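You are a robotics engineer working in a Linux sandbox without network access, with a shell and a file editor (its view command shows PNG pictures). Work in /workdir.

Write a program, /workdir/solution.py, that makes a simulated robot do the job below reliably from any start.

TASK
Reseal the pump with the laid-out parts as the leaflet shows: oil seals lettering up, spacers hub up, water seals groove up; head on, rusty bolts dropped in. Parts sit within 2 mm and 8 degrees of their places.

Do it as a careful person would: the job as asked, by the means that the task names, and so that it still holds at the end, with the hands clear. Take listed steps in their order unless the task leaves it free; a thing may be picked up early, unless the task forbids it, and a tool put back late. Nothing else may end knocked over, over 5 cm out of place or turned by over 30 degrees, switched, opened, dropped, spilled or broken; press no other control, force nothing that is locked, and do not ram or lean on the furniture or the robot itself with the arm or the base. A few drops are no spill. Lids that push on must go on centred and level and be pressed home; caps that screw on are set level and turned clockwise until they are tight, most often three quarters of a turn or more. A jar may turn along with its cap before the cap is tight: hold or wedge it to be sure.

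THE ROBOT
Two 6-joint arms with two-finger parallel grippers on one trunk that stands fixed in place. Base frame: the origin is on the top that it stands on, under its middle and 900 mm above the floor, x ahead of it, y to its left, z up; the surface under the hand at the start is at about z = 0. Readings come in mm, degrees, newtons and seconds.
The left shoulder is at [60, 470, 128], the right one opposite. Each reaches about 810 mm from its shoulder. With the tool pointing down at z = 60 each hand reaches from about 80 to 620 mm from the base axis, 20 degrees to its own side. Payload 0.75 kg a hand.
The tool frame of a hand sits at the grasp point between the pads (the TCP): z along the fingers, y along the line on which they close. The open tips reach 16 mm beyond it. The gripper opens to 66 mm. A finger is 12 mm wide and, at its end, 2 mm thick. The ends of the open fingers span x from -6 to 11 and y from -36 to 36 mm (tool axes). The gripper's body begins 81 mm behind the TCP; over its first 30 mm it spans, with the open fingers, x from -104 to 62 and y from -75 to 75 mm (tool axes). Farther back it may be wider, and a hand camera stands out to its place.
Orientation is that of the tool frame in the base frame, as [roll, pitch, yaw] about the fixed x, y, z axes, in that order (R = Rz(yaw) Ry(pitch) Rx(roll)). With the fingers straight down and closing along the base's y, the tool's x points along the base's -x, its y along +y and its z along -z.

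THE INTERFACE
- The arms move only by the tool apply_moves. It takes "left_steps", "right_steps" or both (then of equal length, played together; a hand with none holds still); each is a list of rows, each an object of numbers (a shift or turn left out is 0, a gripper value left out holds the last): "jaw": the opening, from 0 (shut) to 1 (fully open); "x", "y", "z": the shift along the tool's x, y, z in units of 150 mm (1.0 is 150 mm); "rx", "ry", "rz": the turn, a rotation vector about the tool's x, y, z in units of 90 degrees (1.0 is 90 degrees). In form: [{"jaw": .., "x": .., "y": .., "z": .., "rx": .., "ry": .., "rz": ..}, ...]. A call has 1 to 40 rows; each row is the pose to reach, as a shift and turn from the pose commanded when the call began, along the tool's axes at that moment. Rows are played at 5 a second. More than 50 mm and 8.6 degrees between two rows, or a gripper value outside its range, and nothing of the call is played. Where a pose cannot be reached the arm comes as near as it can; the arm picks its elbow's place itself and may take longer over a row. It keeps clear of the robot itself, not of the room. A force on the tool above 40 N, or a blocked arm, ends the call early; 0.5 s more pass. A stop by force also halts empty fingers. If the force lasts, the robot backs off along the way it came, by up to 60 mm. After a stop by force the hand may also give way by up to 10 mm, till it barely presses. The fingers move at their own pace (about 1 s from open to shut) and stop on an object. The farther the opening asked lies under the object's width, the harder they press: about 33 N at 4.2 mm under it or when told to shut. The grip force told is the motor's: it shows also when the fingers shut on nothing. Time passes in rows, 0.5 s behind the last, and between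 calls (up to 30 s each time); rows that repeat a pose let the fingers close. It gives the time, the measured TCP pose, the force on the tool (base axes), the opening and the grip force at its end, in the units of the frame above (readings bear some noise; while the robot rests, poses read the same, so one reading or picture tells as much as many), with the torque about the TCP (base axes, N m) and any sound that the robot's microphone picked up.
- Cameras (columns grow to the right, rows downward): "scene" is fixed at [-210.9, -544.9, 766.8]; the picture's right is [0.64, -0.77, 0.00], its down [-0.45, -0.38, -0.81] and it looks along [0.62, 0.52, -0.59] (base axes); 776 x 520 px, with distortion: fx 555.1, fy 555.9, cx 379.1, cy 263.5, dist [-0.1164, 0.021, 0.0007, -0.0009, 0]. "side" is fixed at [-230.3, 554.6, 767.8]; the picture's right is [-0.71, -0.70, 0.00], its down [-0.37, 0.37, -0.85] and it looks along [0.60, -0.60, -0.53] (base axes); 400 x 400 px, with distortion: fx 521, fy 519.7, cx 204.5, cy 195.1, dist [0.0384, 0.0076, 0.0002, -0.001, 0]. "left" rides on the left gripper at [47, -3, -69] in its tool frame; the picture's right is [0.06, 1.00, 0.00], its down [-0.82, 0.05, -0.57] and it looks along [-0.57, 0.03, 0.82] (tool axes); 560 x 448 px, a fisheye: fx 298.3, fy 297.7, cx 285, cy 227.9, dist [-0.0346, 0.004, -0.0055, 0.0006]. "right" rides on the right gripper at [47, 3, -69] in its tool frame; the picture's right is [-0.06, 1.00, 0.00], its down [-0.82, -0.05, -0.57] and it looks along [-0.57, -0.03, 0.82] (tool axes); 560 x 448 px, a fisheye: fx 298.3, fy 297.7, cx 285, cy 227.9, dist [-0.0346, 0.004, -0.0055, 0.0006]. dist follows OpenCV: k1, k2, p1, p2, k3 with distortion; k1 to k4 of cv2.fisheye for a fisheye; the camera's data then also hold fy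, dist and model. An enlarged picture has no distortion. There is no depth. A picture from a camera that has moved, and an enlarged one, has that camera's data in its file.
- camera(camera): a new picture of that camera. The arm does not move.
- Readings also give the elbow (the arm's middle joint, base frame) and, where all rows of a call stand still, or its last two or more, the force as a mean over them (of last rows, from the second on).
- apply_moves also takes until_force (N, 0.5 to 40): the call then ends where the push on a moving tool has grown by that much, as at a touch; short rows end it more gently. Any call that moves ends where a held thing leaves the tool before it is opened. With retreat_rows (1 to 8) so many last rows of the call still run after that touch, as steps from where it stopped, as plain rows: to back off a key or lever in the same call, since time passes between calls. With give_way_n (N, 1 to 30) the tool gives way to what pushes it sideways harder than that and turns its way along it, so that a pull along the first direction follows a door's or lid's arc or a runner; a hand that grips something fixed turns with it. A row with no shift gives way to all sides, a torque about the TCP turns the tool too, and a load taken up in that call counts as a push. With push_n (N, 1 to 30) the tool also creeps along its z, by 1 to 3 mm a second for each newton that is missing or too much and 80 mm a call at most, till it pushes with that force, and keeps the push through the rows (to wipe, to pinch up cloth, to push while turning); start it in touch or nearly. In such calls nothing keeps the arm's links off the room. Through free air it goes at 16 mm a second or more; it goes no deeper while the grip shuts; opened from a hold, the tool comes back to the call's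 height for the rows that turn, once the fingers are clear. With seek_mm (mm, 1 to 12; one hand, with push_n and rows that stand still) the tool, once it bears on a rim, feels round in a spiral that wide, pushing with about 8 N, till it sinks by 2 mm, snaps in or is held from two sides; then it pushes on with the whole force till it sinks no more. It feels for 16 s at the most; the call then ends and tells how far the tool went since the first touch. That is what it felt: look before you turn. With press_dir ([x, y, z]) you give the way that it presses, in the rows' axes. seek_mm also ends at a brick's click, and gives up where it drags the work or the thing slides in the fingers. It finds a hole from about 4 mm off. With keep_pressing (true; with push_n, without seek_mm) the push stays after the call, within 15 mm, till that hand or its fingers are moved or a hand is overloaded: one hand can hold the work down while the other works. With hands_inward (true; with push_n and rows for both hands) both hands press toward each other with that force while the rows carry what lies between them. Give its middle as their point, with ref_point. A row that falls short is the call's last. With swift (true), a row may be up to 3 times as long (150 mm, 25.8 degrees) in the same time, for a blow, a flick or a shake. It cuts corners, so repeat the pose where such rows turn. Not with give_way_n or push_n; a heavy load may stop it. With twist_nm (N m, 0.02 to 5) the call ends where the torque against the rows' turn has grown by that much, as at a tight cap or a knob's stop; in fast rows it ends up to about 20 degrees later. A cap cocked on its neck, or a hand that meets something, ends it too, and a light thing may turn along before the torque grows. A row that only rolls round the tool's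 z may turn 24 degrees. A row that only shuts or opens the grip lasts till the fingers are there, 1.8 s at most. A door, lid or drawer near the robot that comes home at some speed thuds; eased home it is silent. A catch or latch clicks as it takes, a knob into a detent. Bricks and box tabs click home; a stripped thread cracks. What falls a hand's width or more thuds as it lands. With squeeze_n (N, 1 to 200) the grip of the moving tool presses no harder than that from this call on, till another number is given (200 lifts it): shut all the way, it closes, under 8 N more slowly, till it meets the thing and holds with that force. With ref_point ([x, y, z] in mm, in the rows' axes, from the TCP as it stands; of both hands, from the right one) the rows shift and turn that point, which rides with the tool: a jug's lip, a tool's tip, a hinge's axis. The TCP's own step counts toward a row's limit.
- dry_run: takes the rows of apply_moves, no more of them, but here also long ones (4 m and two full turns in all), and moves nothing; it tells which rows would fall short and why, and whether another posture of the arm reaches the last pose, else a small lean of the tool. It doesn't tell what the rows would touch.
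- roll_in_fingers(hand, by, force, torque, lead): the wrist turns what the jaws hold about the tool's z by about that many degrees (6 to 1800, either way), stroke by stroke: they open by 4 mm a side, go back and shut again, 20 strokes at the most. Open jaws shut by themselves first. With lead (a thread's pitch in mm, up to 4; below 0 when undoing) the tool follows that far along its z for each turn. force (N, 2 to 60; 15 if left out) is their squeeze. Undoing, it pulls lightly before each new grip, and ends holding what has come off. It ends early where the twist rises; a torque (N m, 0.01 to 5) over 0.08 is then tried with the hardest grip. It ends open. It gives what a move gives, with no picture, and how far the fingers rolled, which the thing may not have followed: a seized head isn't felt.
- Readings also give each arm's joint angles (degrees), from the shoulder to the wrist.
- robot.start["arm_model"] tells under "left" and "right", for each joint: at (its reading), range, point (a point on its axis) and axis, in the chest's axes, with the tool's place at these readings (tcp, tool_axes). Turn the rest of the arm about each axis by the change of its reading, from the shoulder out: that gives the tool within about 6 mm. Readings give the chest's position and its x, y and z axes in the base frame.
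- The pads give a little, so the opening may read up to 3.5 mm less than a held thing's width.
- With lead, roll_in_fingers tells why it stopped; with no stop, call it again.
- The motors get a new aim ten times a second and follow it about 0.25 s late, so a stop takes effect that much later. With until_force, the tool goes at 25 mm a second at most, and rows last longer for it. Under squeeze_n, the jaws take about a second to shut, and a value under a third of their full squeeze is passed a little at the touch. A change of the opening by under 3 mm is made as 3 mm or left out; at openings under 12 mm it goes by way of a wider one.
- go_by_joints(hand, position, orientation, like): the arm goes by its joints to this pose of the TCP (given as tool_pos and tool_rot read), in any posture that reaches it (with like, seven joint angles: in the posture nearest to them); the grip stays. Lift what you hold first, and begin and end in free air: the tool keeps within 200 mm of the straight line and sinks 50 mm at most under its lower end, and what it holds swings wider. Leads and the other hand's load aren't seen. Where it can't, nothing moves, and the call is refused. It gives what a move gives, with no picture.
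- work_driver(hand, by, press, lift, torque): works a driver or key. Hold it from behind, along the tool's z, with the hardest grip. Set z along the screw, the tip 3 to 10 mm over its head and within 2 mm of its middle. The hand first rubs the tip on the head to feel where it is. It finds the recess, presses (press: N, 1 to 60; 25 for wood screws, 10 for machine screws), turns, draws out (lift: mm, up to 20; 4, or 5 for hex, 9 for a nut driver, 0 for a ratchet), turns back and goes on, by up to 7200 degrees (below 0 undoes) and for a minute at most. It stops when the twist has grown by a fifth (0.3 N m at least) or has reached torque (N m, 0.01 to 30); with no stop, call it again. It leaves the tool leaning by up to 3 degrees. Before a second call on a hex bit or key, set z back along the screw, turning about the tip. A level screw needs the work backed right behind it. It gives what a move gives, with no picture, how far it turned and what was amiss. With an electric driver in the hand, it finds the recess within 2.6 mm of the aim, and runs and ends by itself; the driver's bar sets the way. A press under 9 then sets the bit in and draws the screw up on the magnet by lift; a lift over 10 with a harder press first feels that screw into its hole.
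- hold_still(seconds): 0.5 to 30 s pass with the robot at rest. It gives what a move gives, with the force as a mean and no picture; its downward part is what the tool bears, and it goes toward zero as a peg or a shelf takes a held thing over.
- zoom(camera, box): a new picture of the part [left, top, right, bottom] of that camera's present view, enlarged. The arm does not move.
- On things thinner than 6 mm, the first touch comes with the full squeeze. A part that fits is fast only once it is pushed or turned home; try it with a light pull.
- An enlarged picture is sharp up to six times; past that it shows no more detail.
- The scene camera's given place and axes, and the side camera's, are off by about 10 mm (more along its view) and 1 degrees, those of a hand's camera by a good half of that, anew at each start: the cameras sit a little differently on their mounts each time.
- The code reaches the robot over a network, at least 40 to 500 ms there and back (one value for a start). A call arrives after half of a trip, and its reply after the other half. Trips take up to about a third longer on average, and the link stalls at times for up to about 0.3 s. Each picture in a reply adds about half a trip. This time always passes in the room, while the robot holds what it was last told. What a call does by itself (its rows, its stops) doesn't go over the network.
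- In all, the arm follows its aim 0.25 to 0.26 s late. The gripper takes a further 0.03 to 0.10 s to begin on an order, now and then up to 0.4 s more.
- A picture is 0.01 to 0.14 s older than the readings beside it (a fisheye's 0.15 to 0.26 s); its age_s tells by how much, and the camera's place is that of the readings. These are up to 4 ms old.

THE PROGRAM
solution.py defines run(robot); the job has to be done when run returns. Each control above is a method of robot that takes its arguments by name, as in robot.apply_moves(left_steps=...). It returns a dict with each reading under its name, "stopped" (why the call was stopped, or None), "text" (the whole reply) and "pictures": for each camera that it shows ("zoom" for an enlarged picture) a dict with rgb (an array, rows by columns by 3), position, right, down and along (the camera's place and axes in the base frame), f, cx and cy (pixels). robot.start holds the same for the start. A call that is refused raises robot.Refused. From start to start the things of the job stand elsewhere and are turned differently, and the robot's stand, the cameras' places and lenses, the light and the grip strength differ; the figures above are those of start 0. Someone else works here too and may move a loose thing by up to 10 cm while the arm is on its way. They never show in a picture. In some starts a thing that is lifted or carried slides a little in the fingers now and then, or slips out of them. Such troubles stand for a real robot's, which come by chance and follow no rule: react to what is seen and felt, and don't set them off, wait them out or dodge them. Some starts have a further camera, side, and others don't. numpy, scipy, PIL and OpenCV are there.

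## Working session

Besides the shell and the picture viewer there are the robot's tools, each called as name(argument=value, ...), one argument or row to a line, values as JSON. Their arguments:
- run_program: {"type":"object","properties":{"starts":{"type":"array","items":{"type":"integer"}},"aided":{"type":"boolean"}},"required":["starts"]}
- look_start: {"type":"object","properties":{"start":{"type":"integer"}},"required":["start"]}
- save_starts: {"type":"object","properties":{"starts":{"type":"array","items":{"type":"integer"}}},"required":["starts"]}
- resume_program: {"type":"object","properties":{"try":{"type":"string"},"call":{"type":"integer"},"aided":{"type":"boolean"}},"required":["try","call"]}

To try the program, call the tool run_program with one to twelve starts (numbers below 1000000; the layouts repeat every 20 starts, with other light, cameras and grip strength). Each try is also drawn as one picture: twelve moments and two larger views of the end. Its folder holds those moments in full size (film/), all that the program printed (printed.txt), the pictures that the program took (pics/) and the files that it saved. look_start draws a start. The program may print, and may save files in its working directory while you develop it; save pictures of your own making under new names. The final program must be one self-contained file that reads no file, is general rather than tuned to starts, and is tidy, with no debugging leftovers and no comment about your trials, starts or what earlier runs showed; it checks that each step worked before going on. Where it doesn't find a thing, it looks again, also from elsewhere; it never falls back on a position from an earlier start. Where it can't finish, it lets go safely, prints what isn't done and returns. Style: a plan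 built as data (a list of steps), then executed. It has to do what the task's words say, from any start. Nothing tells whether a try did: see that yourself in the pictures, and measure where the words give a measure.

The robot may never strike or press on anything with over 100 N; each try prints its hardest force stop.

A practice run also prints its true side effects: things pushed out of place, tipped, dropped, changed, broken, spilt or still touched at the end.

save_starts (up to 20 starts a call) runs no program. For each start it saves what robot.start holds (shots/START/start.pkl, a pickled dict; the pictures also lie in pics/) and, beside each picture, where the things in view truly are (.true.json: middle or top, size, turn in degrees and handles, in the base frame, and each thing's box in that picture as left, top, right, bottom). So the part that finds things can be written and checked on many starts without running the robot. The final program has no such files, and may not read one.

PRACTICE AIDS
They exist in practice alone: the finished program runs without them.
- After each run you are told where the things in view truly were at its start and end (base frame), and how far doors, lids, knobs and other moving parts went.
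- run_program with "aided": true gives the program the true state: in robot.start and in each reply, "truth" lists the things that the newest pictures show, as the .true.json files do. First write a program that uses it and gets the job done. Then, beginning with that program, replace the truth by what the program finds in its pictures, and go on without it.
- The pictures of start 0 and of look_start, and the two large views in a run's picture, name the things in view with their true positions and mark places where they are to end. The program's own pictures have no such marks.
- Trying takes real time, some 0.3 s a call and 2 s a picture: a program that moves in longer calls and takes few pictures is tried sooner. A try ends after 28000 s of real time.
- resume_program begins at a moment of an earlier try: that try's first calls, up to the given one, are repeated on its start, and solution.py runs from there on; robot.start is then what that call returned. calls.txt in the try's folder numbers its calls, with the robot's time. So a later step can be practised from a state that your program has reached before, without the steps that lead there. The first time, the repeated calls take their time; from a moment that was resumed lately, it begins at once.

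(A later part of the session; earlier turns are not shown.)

```bash
cd /workdir; cat dev/src/h_handle.py dev/src/i_rings.py
```

```text
# ---------------------------------------------------------------- picking up and putting down

# For each shape: the width at which it is held, the fingertips' level on it, and the squeeze.
# A water seal is too soft for a squeeze: the fingers are set a little under its width.
GRIPS = {"oil seal": (20.0, 0.2, 12), "spacer": (18.5, 4.8, 15), "water seal": (21.0, 0.2, None),
         "bolt": (10.0, 0.0, 200)}
FITTING_LEANS = {"ring": range(-10, 6, 5), "bolt": (-45, -40, -35)}
CARRYING_LEANS = range(-45, 11, 5)
HELD, WELL_SEEN = 0.3, 0.5  # shares of a held part's outline


def grasp_pose(part, yaw, lean, roll=0.0):
    """The tool's pose for taking a part, with the lower corner of the fingertips at their level."""
    rot, sine = turn(roll * rot_z(yaw)[:, 0]) @ attitude(yaw, lean), math.sin(math.radians(lean))
    if part.kind == "bolt":
        return pose_at(part.pose.p + 0.1 * abs(roll) * UP, TIP + (-3 * sine, 0, -5.4 + 3.3 * abs(sine)), rot)
    shift = 4.8 * np.clip(-sine / 0.57, -1, 1)
    level = GRIPS[shape_of(part.kind)][1] + (6 - abs(shift)) * abs(sine)
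    return pose_at(part.pose.p + level * UP, TIP + shift * EX, rot)


def load_points(part):
    """The lowest points of a held part, in the tool's frame."""
    return part.hold(np.outer((0, -BOLT_LENGTH), UP) if part.kind == "bolt" else 13 * spokes(4))


def suits_fitting(part):
    """Whether a part points the right way in the fingers."""
    x, y, z = -part.hold.rot[:, 2]
    if part.kind == "bolt":
        return x < 0 and 0.4 < z < 0.85 and abs(y) < 0.25
    return abs(x) < 0.3 and abs(y) < 0.1


class Handler(Workcell):
    """Takes rings and bolts from the bench and moves them on it."""

    def best_grasp(self, part, arms, leans):
        """Cost, arm, yaw, lean and roll of the best way to take a part; None if there is none."""
        clearance = Clearance(self.bench, GRIPS[shape_of(part.kind)][0] + 9, part)
        yaws, rolls = range(-180, 180, 10), [0]
        if part.kind == "bolt":
            yaws = [heading(-part.pose.rot[:, 2])]
            if leans is CARRYING_LEANS:
                yaws, rolls, leans = yaws + [yaws[0] + 180], range(-18, 19, 6), range(-45, 31, 5)
        options = []
        for arm, yaw, lean, roll in product(arms, yaws, leans, rolls):
            pose = grasp_pose(part, yaw, lean, roll)
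            cost = arm.strain(arm.joints(pose)) + 0.12 * abs(lean) * (leans is not FITTING_LEANS["bolt"]) + 0.7 * abs(roll)
            options.append((cost, pose, arm, yaw, lean, roll))
        best = cheapest(options, lambda option: clearance.cost(option[1]))
        return best and (best[0],) + best[2:]

    def relocate(self, part, picture):
        """Find a part on the bench anew in a close picture."""
        shape = shape_of(part.kind)
        fit = see_bolt(picture, part.pose, 6) if shape == "bolt" else see_ring(picture, shape, part.pose, 6)
        note("relocate", part.kind, fit.pose.p, fit.pose.p - part.pose.p, angle_between(fit.pose.rot[:, 2], UP), fit.share)
        if fit.share < 0.45:
            raise Lost("the %s is not where it lay" % part.kind)
        part.pose = fit.pose

    def hover(self, part, arm, *angles):
        """Look at a part from just behind the pose in which it is taken."""
        goal = grasp_pose(part, *angles)
        back = goal.rot @ unit(arm.mount.p - TIP)
        self.go(arm, goal.shifted(min(22 / back[2], 36) * back), GRIPS[shape_of(part.kind)][0] + 16)
        self.relocate(part, arm.zoom(part.middle, 30 if part.kind == "bolt" else 21))

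    def pick(self, part, arm, yaw, lean, roll):
        """Take a part from the bench; gives how well it is seen in the fingers."""
        if part.kind == "bolt":
            yaw += wrap(2 * (heading(part.pose.rot[:, 2]) - yaw)) / 2
        goal = grasp_pose(part, yaw, lean, roll)
        arm.follow([(arm.above(goal, 11), 12, True)], GRIPS[shape_of(part.kind)][0] + 9)
        arm.align(TIP, goal(TIP), 1.0)
        arm.lower(TIP, goal(TIP)[2], urges=1)
        note("down", arm.true_pose()(TIP) - goal(TIP), arm.hand, yaw, lean, roll)
        return self.take(part, arm)

    def close_on(self, part, arm):
        width, _, squeeze = GRIPS[shape_of(part.kind)]
        for under in (1.3, 1.8, 2.4):
            arm.grip(0, squeeze) if squeeze else arm.grip(width - under)
            if arm.jaw < width + (3 if squeeze else -0.5):
                return
            arm.grip(width + 9)
            if shape_of(part.kind) == "spacer":  # the fingers were low enough to meet its flange
                note("flange", arm.true_pose()(TIP) - part.pose.p)
                arm.lower(TIP, arm.true_pose()(TIP)[2] + 2)

    def take(self, part, arm):
        """Close the fingers on a part that is between them and lift it; gives how surely it is held.

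        The opening tells that a bolt is held by its head; a ring is looked at.
        """
        self.close_on(part, arm)
        taken_at = arm.true_pose()
        part.hold = taken_at.inv() @ part.pose
        part.hold.p[1] = TIP[1]
        arm.move(taken_at.shifted(5 * UP), taken_at.shifted(20 * UP), pace=5)
        share = float(self.is_gripped(part, arm))
        if share and part.kind != "bolt":
            share = self.measure_hold(part, arm, arm.zoom(arm.true_pose()(load_points(part)), 9))
        if share < HELD:
            note("not held", part.kind, arm.jaw)
            arm.move(taken_at.shifted(6 * UP), pace=5)
            self.release(part, arm)
        return share

    def is_gripped(self, part, arm):
        return arm.jaw > 0.72 * GRIPS[shape_of(part.kind)][0]

    def check_held(self, part, arm):
        if not self.is_gripped(part, arm):
            part.hold = None
            raise Lost("the %s has slipped out of the fingers" % part.kind)

    def measure_hold(self, part, arm, picture, plunger=None):
        """Measure how a part sits in the fingers; gives how well it is seen."""
        shape = shape_of(part.kind)
        fit = see_held_bolt(picture, part.hold) if shape == "bolt" else see_held_ring(picture, shape, part.hold, plunger)
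        hold, share = picture.tool.inv() @ fit.pose, fit.share * self.is_gripped(part, arm)
        note("hold", part.kind, hold.p, hold.p - part.hold.p, angle_between(hold.rot[:, 2], part.hold.rot[:, 2]), fit.share, "jaw", arm.jaw)
        if share >= HELD:
            part.hold = hold
        return share

    def release(self, part, arm, rise=20.0):
        arm.grip(max(arm.jaw, GRIPS[shape_of(part.kind)][0]) + 7)
        part.hold = None
        arm.rise(rise, 6)

    def free_spot(self, part, arm):
        """The pose on the bench to which an arm can bring the part it holds and where the left hand takes it well."""
        room, clearance = self.bench.room(), Clearance(self.bench, GRIPS[shape_of(part.kind)][0] + 9)
        bolt, here, unhold = part.kind == "bolt", arm.true_pose().p, part.hold.inv()

        def ease(option):
            laid = option[1]
            way = heading(-laid.pose.rot[:, 2]) if bolt else heading(laid.pose.p - self.left.kin.shoulder)
            pose, again = laid.pose @ unhold, grasp_pose(laid, way, -40 * bolt)
            cost = 0.5 * (arm.strain(arm.joints(pose)) + self.left.strain(self.left.joints(again)))
            return cost if cost == math.inf else cost + clearance.cost(pose) + clearance.cost(again)

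        options = []
        for x, y in product(range(130, 500, 12), range(-60, 440, 12)):
            spot = vec(x, y, self.level)
            for way in range(0, 360, 30) if self.bench.under(room, spot) > 20 else ():
                laid = Part(part.kind, resting(part.kind, spot, way))
                gap = self.bench.under(room, laid.pose(np.outer((0, -17, -34) if bolt else (0,), UP))).min()
                if gap > 20:
                    options.append((max(0, 38 - gap) + 0.03 * radial(spot - here), laid))
        best = cheapest(options, ease)
        if best is None:
            raise Failed("there is no free spot for the %s" % part.kind)
        return best[1].pose

    def put_down(self, part, arm):
        laid = self.free_spot(part, arm)
        goal = laid @ part.hold.inv()
        self.go(arm, goal.shifted(12 * UP), load=load_points(part))
        arm.lower(TIP, goal(TIP)[2] - 1.5)
        part.pose = Pose(np.r_[arm.true_pose()(part.hold.p)[:2], laid.p[2]], laid.rot)
        note("put down", part.pose.p, (goal(TIP) - arm.true_pose()(TIP)))
        self.release(part, arm)

    def choose_grasp(self, part, moves):
        """The arm and its angles for fitting a part, or else for moving it to a better spot."""
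        direct = self.best_grasp(part, [self.left], FITTING_LEANS["bolt" if part.kind == "bolt" else "ring"])
        if direct and direct[0] < 15 + 10 * moves:
            return direct[1:]
        carry = self.best_grasp(part, self.arms, CARRYING_LEANS)
        if carry is None:
            raise Failed("no hand can take the %s" % part.kind)
        return (direct if direct and direct[0] < carry[0] + 15 else carry)[1:]

    def fetch(self, part):
        """Get a part into the left hand, held as it has to be for fitting."""
        for moves in range(6):
            grasp, axis = self.choose_grasp(part, moves), part.pose.rot[:, 2]
            self.hover(part, *grasp)
            if axis @ part.pose.rot[:, 2] < 0:  # a bolt lies the other way round
                grasp = self.choose_grasp(part, moves)
                self.hover(part, *grasp)
            arm, share = grasp[0], self.pick(part, *grasp)
            if share > WELL_SEEN and arm is self.left and suits_fitting(part):
                return
            if share >= HELD:
                self.put_down(part, arm)
        raise Lost("the %s could not be gripped well" % part.kind)
# ---------------------------------------------------------------- fitting the rings

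SEATS = {"oil seal": 0.0, "spacer": 4.6}  # above the pump's top
SPACER_HEIGHT = 8.1
# The way of a ring onto a plunger's top: mm toward its low side, mm up, degrees of tilt.
HOOK = [(2.2, 3.5, 30), (2.2, -1.2, 30), (-1.8, -1.2, 30), (-1.8, -2, 15), (-1.3, -2.8, 0), (0, -8, 0)]


class RingFitter(Handler):
    """Puts rings on the plungers."""

    def seat(self, part, index):
        z = self.spacer_tops[index] if part.kind == "water seal" else self.pump.p[2] + SEATS[shape_of(part.kind)]
        return np.r_[self.plungers[index, :2], z]

    def along_pump(self, lean=0.0):
        """The attitude in which the fingers close across the row of plungers."""
        return attitude(heading(-self.pump.rot[:, 1]), lean)

    def ring_over(self, part, index, beyond, up, tilt):
        """The tool's pose that holds a ring beyond and above a plunger's top, its far side tilted down."""
        ahead = -self.pump.rot[:, 1]
        rot = self.along_pump(math.degrees(math.asin(part.hold.rot[0, 2])))
        rot = turn(np.cross(UP, ahead) * tilt) @ swing(rot @ part.hold.rot[:, 2], UP) @ rot
        return pose_at(self.plungers[index] + beyond * ahead + up * UP, part.hold.p, rot)

    def take_aim(self, part, index, tilt, heights):
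        """Measure the held ring and its plunger, whose top is at one of these heights, in one picture."""
        arm = self.left
        for _ in range(3):
            if part.hold is None:
                self.fetch(part)
            self.go(arm, self.ring_over(part, index, 16, 16, tilt), load=load_points(part))
            self.check_held(part, arm)
            picture = arm.zoom([self.plungers[index], arm.true_pose()(part.hold.p)], 15)
            share = self.measure_hold(part, arm, picture)
            if share > WELL_SEEN and suits_fitting(part):
                top = np.r_[self.plungers[index, :2], self.pump.p[2]]
                fit = see_plunger(picture, top, self.seat(part, index)[2], heights)
                note("plunger", index, self.pump.inv()(fit.pose.p), fit.share)
                if fit.share > 0.3:
                    self.plungers[index] = fit.pose.p
                return
            self.put_down(part, arm)
        raise Lost("the %s does not stay in the fingers" % part.kind)

    def hook_on(self, part, index):
        """Hook the bore of a tilted ring over its plunger and level it; gives whether it then slides down."""
        arm, top, at = self.left, self.plungers[index], partial(self.ring_over, part, index)
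        beyond, _, tilt = HOOK[0]
        arm.move(at(beyond, 13, tilt), at(beyond, 9, tilt), pace=6)
        arm.align(part.hold.p, at(*HOOK[1])(part.hold.p), 0.8, 4)
        arm.move(*[at(*step) for step in HOOK], pace=1.5, rest=2)
        felt = arm.true_pose()(part.hold.p) - top
        share = self.measure_hold(part, arm, arm.zoom(top, 19), top)
        ring = arm.true_pose() @ part.hold
        note("hooked", felt, ring.p - top, angle_between(ring.rot[:, 2], UP), arm.reading["left_ft_force"])
        return (share >= HELD and max(felt[2], ring.p[2] - top[2]) < -4.2 and radial(ring.p - top) < 3
                and angle_between(ring.rot[:, 2], UP) < 15)

    def look_at_seat(self, part, index):
        """Find a ring on its plunger; gives its offset from its seat and its tilt."""
        arm, top, seat = self.left, self.plungers[index], self.seat(part, index)
        middle = (seat + top) / 2
        for yaw in (0, 40, -30):
            arm.move(pose_at(middle, TIP + 38 * unit(TIP - arm.mount.p), rot_z(yaw) @ self.along_pump(-5)), jaw=40, pace=12)
            fit = see_threaded_ring(arm.zoom(middle, 22), shape_of(part.kind), top, seat[2])
            offset, tilt = fit.pose.p - seat, angle_between(fit.pose.rot[:, 2], UP)
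            note("RESULT", part.kind, index, offset, "tilt", tilt, int(heading(fit.pose.rot[:, 2])), fit.share)
            if fit.share > 0.45:
                part.pose = fit.pose
                return offset, tilt
        raise Lost("the %s is not on its plunger" % part.kind)

    def take_off(self, part):
        """Take a ring that sits askew, the fingers closing along the line about which it is tilted."""
        arm, axis, yaw = self.left, part.pose.rot[:, 2], heading(-self.pump.rot[:, 1])
        width, level, _ = GRIPS[shape_of(part.kind)]
        if angle_between(axis, UP) > 8:
            yaw = min(heading(axis), heading(-axis), key=lambda way: abs(wrap(way - yaw - 40)))
        rot = swing(UP, unit(axis + UP) if angle_between(axis, UP) > 15 else axis) @ attitude(yaw)
        goal = pose_at(part.pose.p + level * axis, TIP, rot)
        arm.move(goal.shifted(28 * UP), goal.shifted(10 * UP), jaw=width + 7, pace=10)
        arm.align(TIP, goal(TIP), 0.6)
        arm.lower(TIP, goal(TIP)[2], urges=1)
        return self.take(part, arm) >= HELD

    def thread_ring(self, part, index):
        """Bring an oil seal or a spacer down its plunger; the fingers open only at the seat."""
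        arm, on_plunger = self.left, False
        for _ in range(8):
            if not on_plunger:
                self.take_aim(part, index, 11, np.arange(13.5, 22.6, 0.75))
                if self.hook_on(part, index):
                    arm.rise(self.seat(part, index)[2] - 2 - arm.true_pose()(part.hold.p)[2], 3, rest=2)
                    note("seat", arm.true_pose()(part.hold.p) - self.seat(part, index), arm.reading["left_ft_force"])
                elif self.is_gripped(part, arm):
                    arm.rise(22)
                    if self.is_gripped(part, arm):
                        continue
                self.release(part, arm, max(self.plungers[index, 2] + 6 - arm.true_pose()(TIP)[2], 5))
            offset, tilt = self.look_at_seat(part, index)
            if offset[2] < 3 and radial(offset) < 2 and tilt < 8:
                self.spacer_tops[index] = part.pose.p[2] + SPACER_HEIGHT
                return
            on_plunger = not self.take_off(part)
        raise Failed("the %s does not go onto its plunger" % part.kind)

    def push_in_plunger(self, index):
        """A soft seal wedges on a plunger that stands far out, but drops over one that is pushed in."""
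        arm, top, stop = self.left, self.plungers[index], self.spacer_tops[index] + PLUNGER_STOP
        self.go(arm, pose_at(np.r_[top[:2], self.pump.p[2] + 28], TIP, self.along_pump()), 0)
        for push in (7, 10, 14):
            arm.lower(TIP, stop - push, 2, rest=3)
            note("pushed in", index, arm.true_pose()(TIP) - np.r_[top[:2], stop], arm.reading["left_ft_force"])
            if arm.true_pose()(TIP)[2] < stop + 1.2:
                break
        top[2] = stop
        arm.rise(14)

    def lay_on(self, part, index):
        """Set a level ring down on its seat; the hand gives way outward as it bears down."""
        arm, seat = self.left, self.seat(part, index)
        goal = self.ring_over(part, index, 0, seat[2] - self.plungers[index, 2], 0)
        arm.follow([(arm.above(goal, 16), 6, True), (arm.above(goal, 7), 3, False)])
        drift = 0.5 * unit((seat - arm.kin.shoulder) * [1, 1, 0])
        for landing in range(4):
            if landing:
                arm.lower(part.hold.p, seat[2] + 6)
            arm.align(part.hold.p, seat - drift, 0.45, 8)
            arm.lower(part.hold.p, seat[2] - 1.2, 1.5, rest=2)
            miss = (arm.true_pose()(part.hold.p) - seat) * [1, 1, 0]
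            note("laid", arm.true_pose()(part.hold.p) - seat, arm.jaw)
            if norm(miss) < 0.85:
                break
            drift += 0.4 * miss
        self.release(part, arm, 12)

    def rub_in(self, part, index):
        """Press lightly on a ring that rests on its plunger's edge, and draw it about till it sinks."""
        arm, seat = self.left, self.seat(part, index)
        offset = (part.pose.p - seat) * [1, 1, 0]

        def tips_at(shift, z):
            return pose_at(seat + shift + z * UP, TIP, self.along_pump())

        arm.move(tips_at(offset, 20), tips_at(offset, 12), jaw=15, pace=8)
        arm.align(TIP, seat + offset + 6 * UP, 0.6, 4)
        arm.lower(TIP, seat[2] + 3.2, 1.5)
        note("rub", arm.true_pose()(TIP) - seat, arm.jaw)
        ways = np.r_[[-unit(offset)], spokes(8) @ rot_z(heading(-offset)).T, [0 * UP]]
        arm.move(*[tips_at(2.3 * way, 3.2) for way in ways], pace=1.2)
        note("rubbed", arm.true_pose()(TIP) - seat)
        arm.rise(12)

    def lay_ring(self, part, index):
        """Put a water seal on its spacer, round the end of the plunger."""
        self.push_in_plunger(index)
        on_plunger = False
        for attempt in range(6):
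            if not on_plunger:
                self.take_aim(part, index, 0, [self.plungers[index, 2] - self.pump.p[2]])
                self.lay_on(part, index)
            for rubs in range(3):
                offset, tilt = self.look_at_seat(part, index)
                slack = 1 + 0.15 * attempt
                if offset[2] < slack and radial(offset) < slack and tilt < 3 * slack:
                    return
                if rubs == 2 or radial(offset) > 1.2:
                    break
                self.rub_in(part, index)
            on_plunger = not self.take_off(part)
        raise Failed("the %s does not go onto its plunger" % part.kind)
```

```bash
cd /workdir; cat dev/src/j_head.py dev/src/g_stock.py
```

```text
# ---------------------------------------------------------------- fitting the head

HEAD_WEIGHT = 11.0
TOWER_GRIP = 39.0 * UP  # where the fingers take the middle tower
TOWER_WIDTH = 26.0
SHOULDER_TORQUE = 11.6  # N m with which the shoulder still lifts
PLATE = np.array([(x, y, 0) for x in np.linspace(-29, 29, 5) for y in np.linspace(-66, 66, 10)])


def tower_grasp(side, lean, askew=0.0, roll=0.0):
    """The tool's pose in the head's frame; the fingers close across the head's width."""
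    return pose_at(TOWER_GRIP, TIP - 5 * UP, rot_z(side) @ turn((roll, 0, 0)) @ attitude(askew, lean))


def closes_on_tower(grasp):
    """Whether the fingers stay clear of the outer towers when they hold the middle one."""
    points = grasp(finger_points(TOWER_WIDTH + 0.4))
    outer = radial(np.abs(points) - (0, 30, 0))
    return not ((outer < np.where(points[:, 2] < 47, 13, 11)) & (points[:, 2] < HEAD_HEIGHT + 2)).any()


def shoulder_torque(arm, pose):
    """What the arm's own weight and the head's ask of the shoulder."""
    elbow, wrist, tool = arm.kin.frames(arm.kin.inverse(pose))
    weights = 20.6 * (elbow - arm.kin.shoulder) + 12.5 * (wrist - elbow) + 4.35 * (tool.p - wrist)
    out = rot_z(heading(wrist - arm.kin.shoulder))[:, 0]
    return (weights + 10.3 * (tool(TIP) - arm.kin.shoulder)) @ out / 1000


def swung(arm, pose, rise, waist, twist):
    """A tool's pose after the elbow has raised the wrist, the waist has turned and the hand has swung round the wrist."""
    elbow, wrist, _ = arm.kin.frames(arm.kin.inverse(pose))
    z = wrist[2] - elbow[2] + rise
    wrist = elbow + unit((wrist - elbow) * [1, 1, 0]) * math.sqrt(arm.kin.fore ** 2 - z ** 2) + z * UP
    wrist = arm.kin.shoulder + rot_z(waist) @ (wrist - arm.kin.shoulder)
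    return pose_at(wrist, -arm.kin.hand * UP, rot_z(waist + twist) @ pose.rot)


class HeadFitter(RingFitter):
    """Brings the head within the shoulder's strength and sets it on the pump."""

    def find_head(self, part, arms=None):
        """Look at the head from above; gives whether its fifth boss was made out."""
        best = None
        for slant in (8, 30):
            arm = self.view(part.pose((HEAD_HEIGHT + 4) * UP), 150, arms, slant=slant)
            fit, lead = see_head(arm.zoom(part.pose(HOLES + BOSS_HEIGHT * UP), 26), part.pose, 16)
            note("head", fit.pose.p, fit.pose.p - part.pose.p, heading(fit.pose.rot[:, 0]), fit.share, lead, [fit.share_of(k) for k in range(7)])
            if best is None or fit.share > best[0].share:
                best = fit, lead
            if fit.share > 0.6 and lead > 12:
                break
        if best[0].share < 0.42:
            raise Lost("the head is not where it stood")
        part.pose = best[0].pose
        return best[1] > 12

    def carrying_grasp(self, part):
        """A grasp in which the left arm can lift the head and set it on the pump; None if there is none."""
        arm, clearance, options = self.left, Clearance(self.bench, 42, part), []
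        for side, lean in product((-90, 90), range(-20, 16, 5)):
            grasp = tower_grasp(side, lean)
            poses = [part.pose @ grasp, self.pump @ grasp]
            poses += [poses[0].shifted((self.pump.p[2] + 50 - part.pose.p[2]) * UP), poses[1].shifted(40 * UP)]
            cost = sum(arm.strain(arm.joints(pose)) for pose in poses) / 2 + 0.3 * abs(lean + 5)
            if cost < math.inf and max(shoulder_torque(arm, pose) for pose in poses) < SHOULDER_TORQUE:
                options.append((cost, grasp))
        on_bench = part.pose.p[2] < PUMP_HEIGHT / 2
        best = cheapest(options, lambda option: on_bench and clearance.cost(part.pose @ option[1]))

    def hops(self, part):
        """Arms, grasps, and turns of waist and hand that bring the head to a free spot nearer by, with their costs."""
        room, clearance, home = self.bench.room(part), Clearance(self.bench, 42, part), self.left.kin.shoulder
        turns = np.array(list(product(range(-60, 61, 4), range(-160, 161, 10))))
        by_waist, by_both = (np.array([rot_z(waist + k * twist).T for waist, twist in turns]) for k in (0, 1))
        options = []
        for side, lean, askew, roll in product((-90, 90), range(-54, -11, 7), (-7, 0, 7), (-8, 0, 8)):
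            grasp = tower_grasp(side, lean, askew, roll)
            pose = part.pose @ grasp
            if not closes_on_tower(grasp) or clearance.cost(pose) > 0:
                continue
            for arm in self.arms:
                q = arm.joints(pose)
                if arm.margin(q) < 3 or q[ELBOW] < 36:
                    continue
                wrist = pose(-arm.kin.hand * UP)
                plate = (((wrist - arm.kin.shoulder) @ by_waist)[:, None] + (part.pose(PLATE) - wrist) @ by_both
                         + arm.kin.shoulder)
                reach, gap = radial(plate.mean(1) - home), self.bench.under(room, plate).min(1)
                cost = (np.maximum(0, reach - 400) * 0.3 + np.maximum(0, 16 - gap) * 2 + np.abs(turns) @ (0.1, 0.04)
                        + 1.5 * max(0, 66 - q[ELBOW]) + 0.2 * abs(lean) + 0.5 * abs(askew) + 0.9 * abs(roll))
                nearer = reach < radial(part.pose.p - home) - 30
                options += [(cost[k], arm, grasp, *turns[k]) for k in np.flatnonzero(nearer & (gap > 7))]
        return sorted(options, key=lambda option: option[0])

    def plan_hop(self, part):
        """The arm, the grasp, the rise and the turns of the best hop whose way is clear."""
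        clearance = Clearance(self.bench, 42, part)
        for _, arm, grasp, waist, twist in self.hops(part):
            start, load = part.pose @ grasp, grasp.inv()(PLATE)
            end = swung(arm, start, 0, waist, twist)
            if arm.margin(arm.joints(end)) < 6 or clearance.cost(end) > 0:
                continue
            for rise in (26, 38, 52):
                path = [swung(arm, start, rise, waist * t, twist * t) for t in np.linspace(0, 1, 24)]
                joints = np.array([q for q in map(arm.joints, path) if arm.margin(q) > 3])
                if len(joints) < len(path) or np.abs(np.diff(joints, axis=0)).max() > 25:
                    break
                if clearance.passes(path, load):
                    return arm, grasp, rise, waist, twist
        raise Failed("there is no way to bring the head nearer")

    def close_on_tower(self, part, arm, grasp):
        goal = part.pose @ grasp
        self.go(arm, arm.true_pose(arm.above(goal, 32)), 44)
        arm.follow([(arm.above(goal, 8), 6, False)])
        arm.align(TIP, goal(TIP), 1.0, 4)
        arm.lower(TIP, goal(TIP)[2], urges=1)
        arm.relax()
        arm.grip(0)
        part.hold = arm.true_pose().inv() @ part.pose
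        note("took head", arm.hand, arm.jaw, (goal.inv() @ arm.true_pose()).p)
        self.check_head_held(part, arm)

    def take_head(self, part, arm, grasp):
        self.close_on_tower(part, arm, grasp)
        arm.load = HEAD_WEIGHT

    def check_head_held(self, part, arm):
        if not -6 < arm.jaw - TOWER_WIDTH < 4:
            self.let_go_of_head(part, arm)
            raise Lost("the head is not in the fingers")

    def let_go_of_head(self, part, arm):
        arm.load = 0.0
        arm.relax()
        pose = arm.true_pose() @ part.hold
        part.pose, part.hold = Pose(pose.p, rot_z(heading(pose.rot[:, 0]))), None
        arm.grip(44)
        arm.rise(36)

    def hop(self, part):
        """Far out the shoulder cannot lift the head, but it can hold still while the other joints move it."""
        arm, grasp, rise, waist, twist = self.plan_hop(part)
        note("hop", arm.hand, rise, waist, twist, arm.joints(part.pose @ grasp))
        self.take_head(part, arm, grasp)
        start, level = arm.true_pose(), part.pose.p[2]

        def height():
            return (arm.true_pose() @ part.hold).p[2] - level

        for _ in range(8):
            if height() < rise - 5:
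                arm.move(swung(arm, arm.true_pose(), rise - height() + 1, 0, 0), pace=5, rest=2)
                note("lifted", height(), arm.q, arm.reading[arm.hand + "_ft_force"], arm.jaw)
                continue
            arm.relax()
            here = arm.true_pose()
            wrists = [pose(-arm.kin.hand * UP) - arm.kin.shoulder for pose in (start, here)]
            waist_left = waist - wrap(heading(wrists[1]) - heading(wrists[0]))
            twist_left = wrap(waist + twist - waist_left - turn_of(here.rot @ start.rot.T)[2])
            count = 3 + int(max(abs(waist_left + twist_left) / 3.5, abs(twist_left) / 3.5, abs(waist_left)))
            eased = (1 - np.cos(np.linspace(0, math.pi, count)[1:])) / 2
            stopped = arm.move(*[swung(arm, here, 0, waist_left * t, twist_left * t) for t in eased], rest=2)
            note("swung", (arm.true_pose() @ part.hold).p, arm.q, arm.reading[arm.hand + "_ft_force"], arm.jaw)
            if not stopped:
                break
        for _ in range(4):
            arm.rise(-height() - 5, 4, rest=2)
            note("set down", height(), arm.q, arm.reading[arm.hand + "_ft_force"])
            if height() < 3:
                break
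        self.let_go_of_head(part, arm)
        part.pose.p[2] = level

    def sight_head(self, part):
        """Hold the head beside the pump and measure both in one picture; gives the pump's pose."""
        arm = self.left
        arm.rise(28, 5)
        note("lifted", (arm.true_pose() @ part.hold).p - part.pose.p, arm.q, arm.reading["left_ft_force"], arm.jaw)
        self.go(arm, self.pump.shifted(self.pump.rot @ (-74, 0, 38)) @ part.hold.inv(), load=part.hold(PLATE), pace=18)
        self.check_head_held(part, arm)
        picture = arm.zoom(np.r_[self.pump(HOLES), (arm.true_pose() @ part.hold)(HOLES + BOSS_HEIGHT * UP)], 12)
        fit = see_held_head(picture, part.hold)
        hold = picture.tool.inv() @ fit.pose
        note("head in hand", (part.hold.inv() @ hold).p, turn_of((part.hold.inv() @ hold).rot), fit.share, [fit.share_of(k) for k in range(7)])
        if fit.share > 0.4:
            part.hold = hold
        fit = Fit([picture], partial(pump_outline, plungers=()), self.pump, (1, 1, 1, 0.1, 0.1, 0.3),
                  reaches=(8, 6, 4, 3), least=0.03)
        note("pump beside head", fit.pose.p - self.pump.p, turn_of(self.pump.rot.T @ fit.pose.rot), fit.share, [fit.share_of(k) for k in range(5)])
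        return fit.pose if fit.share > 0.4 else self.pump

    def set_head_on(self, part):
        """Lower the head over the rings; where it rests on them, work it about under part of its weight."""
        arm, pump = self.left, self.sight_head(part)

        def head_at(offset, yaw=0.0):
            return pump @ Pose(offset, rot_z(yaw)) @ part.hold.inv()

        def height():
            off = pump.inv() @ arm.true_pose() @ part.hold
            note("over pump", off.p, turn_of(off.rot), arm.reading["left_ft_force"])
            return off.p[2]

        arm.move(head_at(vec(0, 0, 34)), pace=8)
        arm.follow([(arm.above(head_at(3 * UP), 20), 3, True)], rest=2)
        for z in (11, -9):
            arm.align(part.hold.p, pump(max(z, 5) * UP), 0.6)
            height()
            arm.lower(part.hold.p, pump.p[2] + z, 2, rest=2)
        for radius in (2, 3, 4, 5):
            z = height()
            if z < 2.2:
                break
            round_about = [head_at(radius * way + (z - 5) * UP, 1.2 * (-1) ** k) for k, way in enumerate(spokes(8))]
            arm.move(*round_about, head_at((z - 5) * UP), head_at(-9 * UP), pace=1.5, rest=2)
        self.let_go_of_head(part, arm)

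    def fit_head(self, part, _):
        for _ in range(8):
            known = self.find_head(part, [self.left] if part.pose.p[2] > PUMP_HEIGHT / 2 else None)
            off = self.pump.inv() @ part.pose
            note("RESULT head", off.p, turn_of(off.rot))
            if radial(off.p) < 2.2 and abs(off.p[2]) < 2.5 and abs(heading(off.rot[:, 0])) < 4:
                return
            grasp = self.carrying_grasp(part) if known or radial(off.p) < 20 else None
            if grasp:
                self.take_head(part, self.left, grasp)
                self.set_head_on(part)
            else:
                self.hop(part)
        raise Failed("the head does not sit on the pump")
# ---------------------------------------------------------------- taking stock

NO_LOAD = np.zeros((0, 3))
SPACERS = ("scuffed spacer", "clean spacer", "clean spacer")


def cheapest(options, surcharge=lambda option: 0.0):
    """Of tuples that begin with a cost, the cheapest with its surcharge added; None if all are infinite."""
    best = (math.inf,)
    for option in sorted(options, key=lambda option: option[0]):
        if option[0] >= best[0]:
            break
        cost = option[0] + surcharge(option)
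        if cost < best[0]:
            best = (cost,) + option[1:]
    return best if best[0] < math.inf else None


class Workcell:
    """The two arms and what they know of the bench."""

    def __init__(self, robot):
        self.left, self.right = self.arms = [Arm(robot, hand) for hand in HANDS]
        self.parts, self.bench, self.pump, self.active = [], None, None, None
        self.level, self.surveys = 0.0, 0
        self.spacer_tops, self.bosses, self.bolt_views = {}, {}, {}

    # -- moving about

    def use(self, arm):
        """Get the other arm out of the way."""
        if self.active not in (None, arm):
            park(self.active)
        self.active = arm

    def go(self, arm, goal, jaw=None, load=NO_LOAD, pace=35.0):
        """Travel to a true pose, as low as the things on the way allow."""
        self.use(arm)
        clearance = Clearance(self.bench, max(arm.jaw, jaw or 0))
        for _ in range(3):
            for height in range(30, 250, 20):
                legs = arm.route(goal, height, pace)
                swing_over = arm.steps(legs[0][0], legs[1][0], 12, False)
                if clearance.passes([arm.true_pose(q) for q in swing_over], load):
                    break
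            if not arm.follow(legs, jaw):
                return
        raise Failed("the %s arm was stopped on its way" % arm.hand)

    def view(self, point, distance, arms=None, yaws=range(-180, 180, 15), slant=18.0):
        """Bring a hand camera to look at a point from about this slant; gives the arm."""
        def blocked(option):
            _, arm, pose = option
            return 0.0 if clearance.passes([pose], NO_LOAD) and clearance.shows(pose(arm.mount.p), point) else math.inf

        clearance, options = Clearance(self.bench, OPEN), []
        for arm, yaw, lean, aim in product(arms or self.arms, yaws, range(-40, 21, 10), (TIP, TIP + 22 * EX)):
            sight = unit(aim - arm.mount.p)
            pose = pose_at(point, arm.mount.p + distance * sight, attitude(yaw, lean))
            q = arm.joints(pose)
            if q is not None:
                cost = arm.strain(q) + 0.6 * abs(angle_between(pose.rot @ sight, -UP) - slant)
                options.append((cost + 0.03 * np.abs(q - arm.q).max() + 8 * (arm is not self.active), arm, pose))
        best = cheapest(options, blocked)
        if best is None:
            if distance > 260:
                raise Failed("no hand can get a view of %s" % np.round(point))
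            return self.view(point, distance + 30, arms, yaws, slant)
        self.go(best[1], best[2], OPEN)
        return best[1]

    # -- the survey

    def survey(self):
        """Pictures of the whole bench; the first ones calibrate the arms, later ones come from elsewhere."""
        pictures = []
        if self.bench is None:
            for arm in self.arms:
                arm.take_command()
            self.active = self.left
        for arm in reversed(self.arms):
            self.use(arm)
            for pose in survey_poses(arm, self.surveys):
                if self.bench is None:
                    arm.travel(pose, 150)
                else:
                    while not Clearance(self.bench, OPEN).passes([pose], NO_LOAD):
                        pose = pose.shifted(20 * UP)
                    if arm.margin(arm.joints(pose)) < 3:
                        continue
                    self.go(arm, pose, OPEN)
                pictures.append(arm.look())
        self.surveys += 1
        if self.bench is None:
            calibrate(self.arms, pictures)
        return pictures

    def take_stock(self):
        """Survey the bench and make out the parts that are new or have moved."""
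        pictures = self.survey()
        chart = Map(pictures, self.level + 3)
        measured = self.pump is not None
        if not measured:
            middle, yaw, score = chart.pump()
            if score < 0.4:
                raise Lost("the pump was not found")
        pump = self.pump if measured else Pose(middle + PUMP_HEIGHT * UP, rot_z(yaw))
        before = [part for part in self.parts if not part.fitted]
        self.parts = [part for part in self.parts if part.fitted]
        for seen in self.candidates(chart, pump):
            same = [part for part in before if part.kind.endswith(seen.kind) and radial(part.middle - seen.middle) < 7]
            self.parts.append(same[0] if same else seen)
        self.name_spacers(pictures)
        self.bench = Bench(chart, pump, self.parts)
        if not measured:
            self.measure_pump()
        self.name_seals()
        self.bench = Bench(chart, self.pump, self.parts)
        note("stock", [(p.kind, p.middle) for p in self.parts])

    def candidates(self, chart, pump):
        """What the map shows of loose parts, clear of the pump and the head."""
        def loose(spot):
            x, y, _ = pump.inv()(spot)
            return (abs(x) > 66 or not -97 < y < 140) and not any((np.abs(head.pose.inv()(spot))[:2] < (32, 68)).all()
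                                                                  for head in heads)

        heads, table = [], self.level * UP
        middle, yaw, score = chart.head()
        if score > 0.45 and not self.count("head", fitted=True):
            heads.append(Part("head", Pose(middle + table, rot_z(yaw))))
        parts = list(heads)
        for kind, found, count in (("seal", chart.seals(), 9), ("spacer", chart.spacers(), 3), ("bolt", chart.bolts(), 5)):
            found = [spot for spot in found if loose(spot[0])]
            for spot in [spot for spot in found if spot[1] > 0.45 * found[0][1]][:count - self.count(kind, fitted=True)]:
                parts.append(Part(kind, resting(kind, spot[0] + table, spot[2] if kind == "bolt" else 0)))
        return parts

    def count(self, kind, fitted=None):
        return sum(part.kind.endswith(kind) and fitted in (None, part.fitted) for part in self.parts)

    def name_spacers(self, pictures):
        """Of the spacers without a name, the dullest is the scuffed one if that is missing."""
        names = list(SPACERS)
        for part in self.parts:
            if part.kind in names:
                names.remove(part.kind)
        nameless = [(brassiness(pictures, part.pose.p), part) for part in self.parts if part.kind == "spacer"]
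        note("spacers", [(b, p.pose.p) for b, p in nameless])
        if len(set(names)) == 1 or (len(nameless) == len(names) and not any(math.isnan(b) for b, _ in nameless)):
            for name, (_, part) in zip(names, sorted(nameless, key=lambda pair: pair[0])):
                part.kind = name

    def name_seals(self):
        """Look at the dark rings from close by, the likeliest first, till six seals are known."""
        while self.count("oil seal") < 3 or self.count("water seal") < 3:
            nameless = [part for part in self.parts if part.kind == "seal"]
            if not nameless:
                break
            part = max(nameless[:max(1, 6 - self.count(" seal"))], key=lambda part: part.pose.p[1])
            fit, kind = see_seal(self.view(part.middle, 125).zoom(part.middle, 22), part.pose, 6)
            note("inspect", kind, part.pose.p, fit.pose.p, angle_between(fit.pose.rot[:, 2], UP), fit.share)
            part.kind, part.pose = kind or "seal", fit.pose
            if kind is None:
                self.parts.remove(part)
        self.parts[:] = [part for part in self.parts if part.kind != "seal"]
        levels = [part.pose.p[2] for part in self.parts if part.kind.endswith("seal") and not part.fitted]
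        if len(levels) > 3:
            self.level = float(np.median(levels))

    def measure_pump(self):
        pictures, pump = [], self.bench.pump
        for yaw, slant, reach in ((-90, 17, 24), (-45, 27, 5)):
            self.view(pump.p, 175, [self.left], [heading(pump.rot[:, 0]) + yaw], slant)
            pictures.append(self.left.zoom(pump(np.r_[HOLES, PLUNGERS]), reach + 5))
            fit = see_pump(pictures, pump, reach)
            pump = fit.pose
            note("pump", pump.p, heading(pump.rot[:, 0]), fit.share, [fit.share_of(k) for k in range(6)])
        if fit.share < 0.45:
            raise Lost("the pump's holes and plungers were not made out")
        self.pump = self.bench.pump = pump
        self.plungers = pump(PLUNGERS)
```

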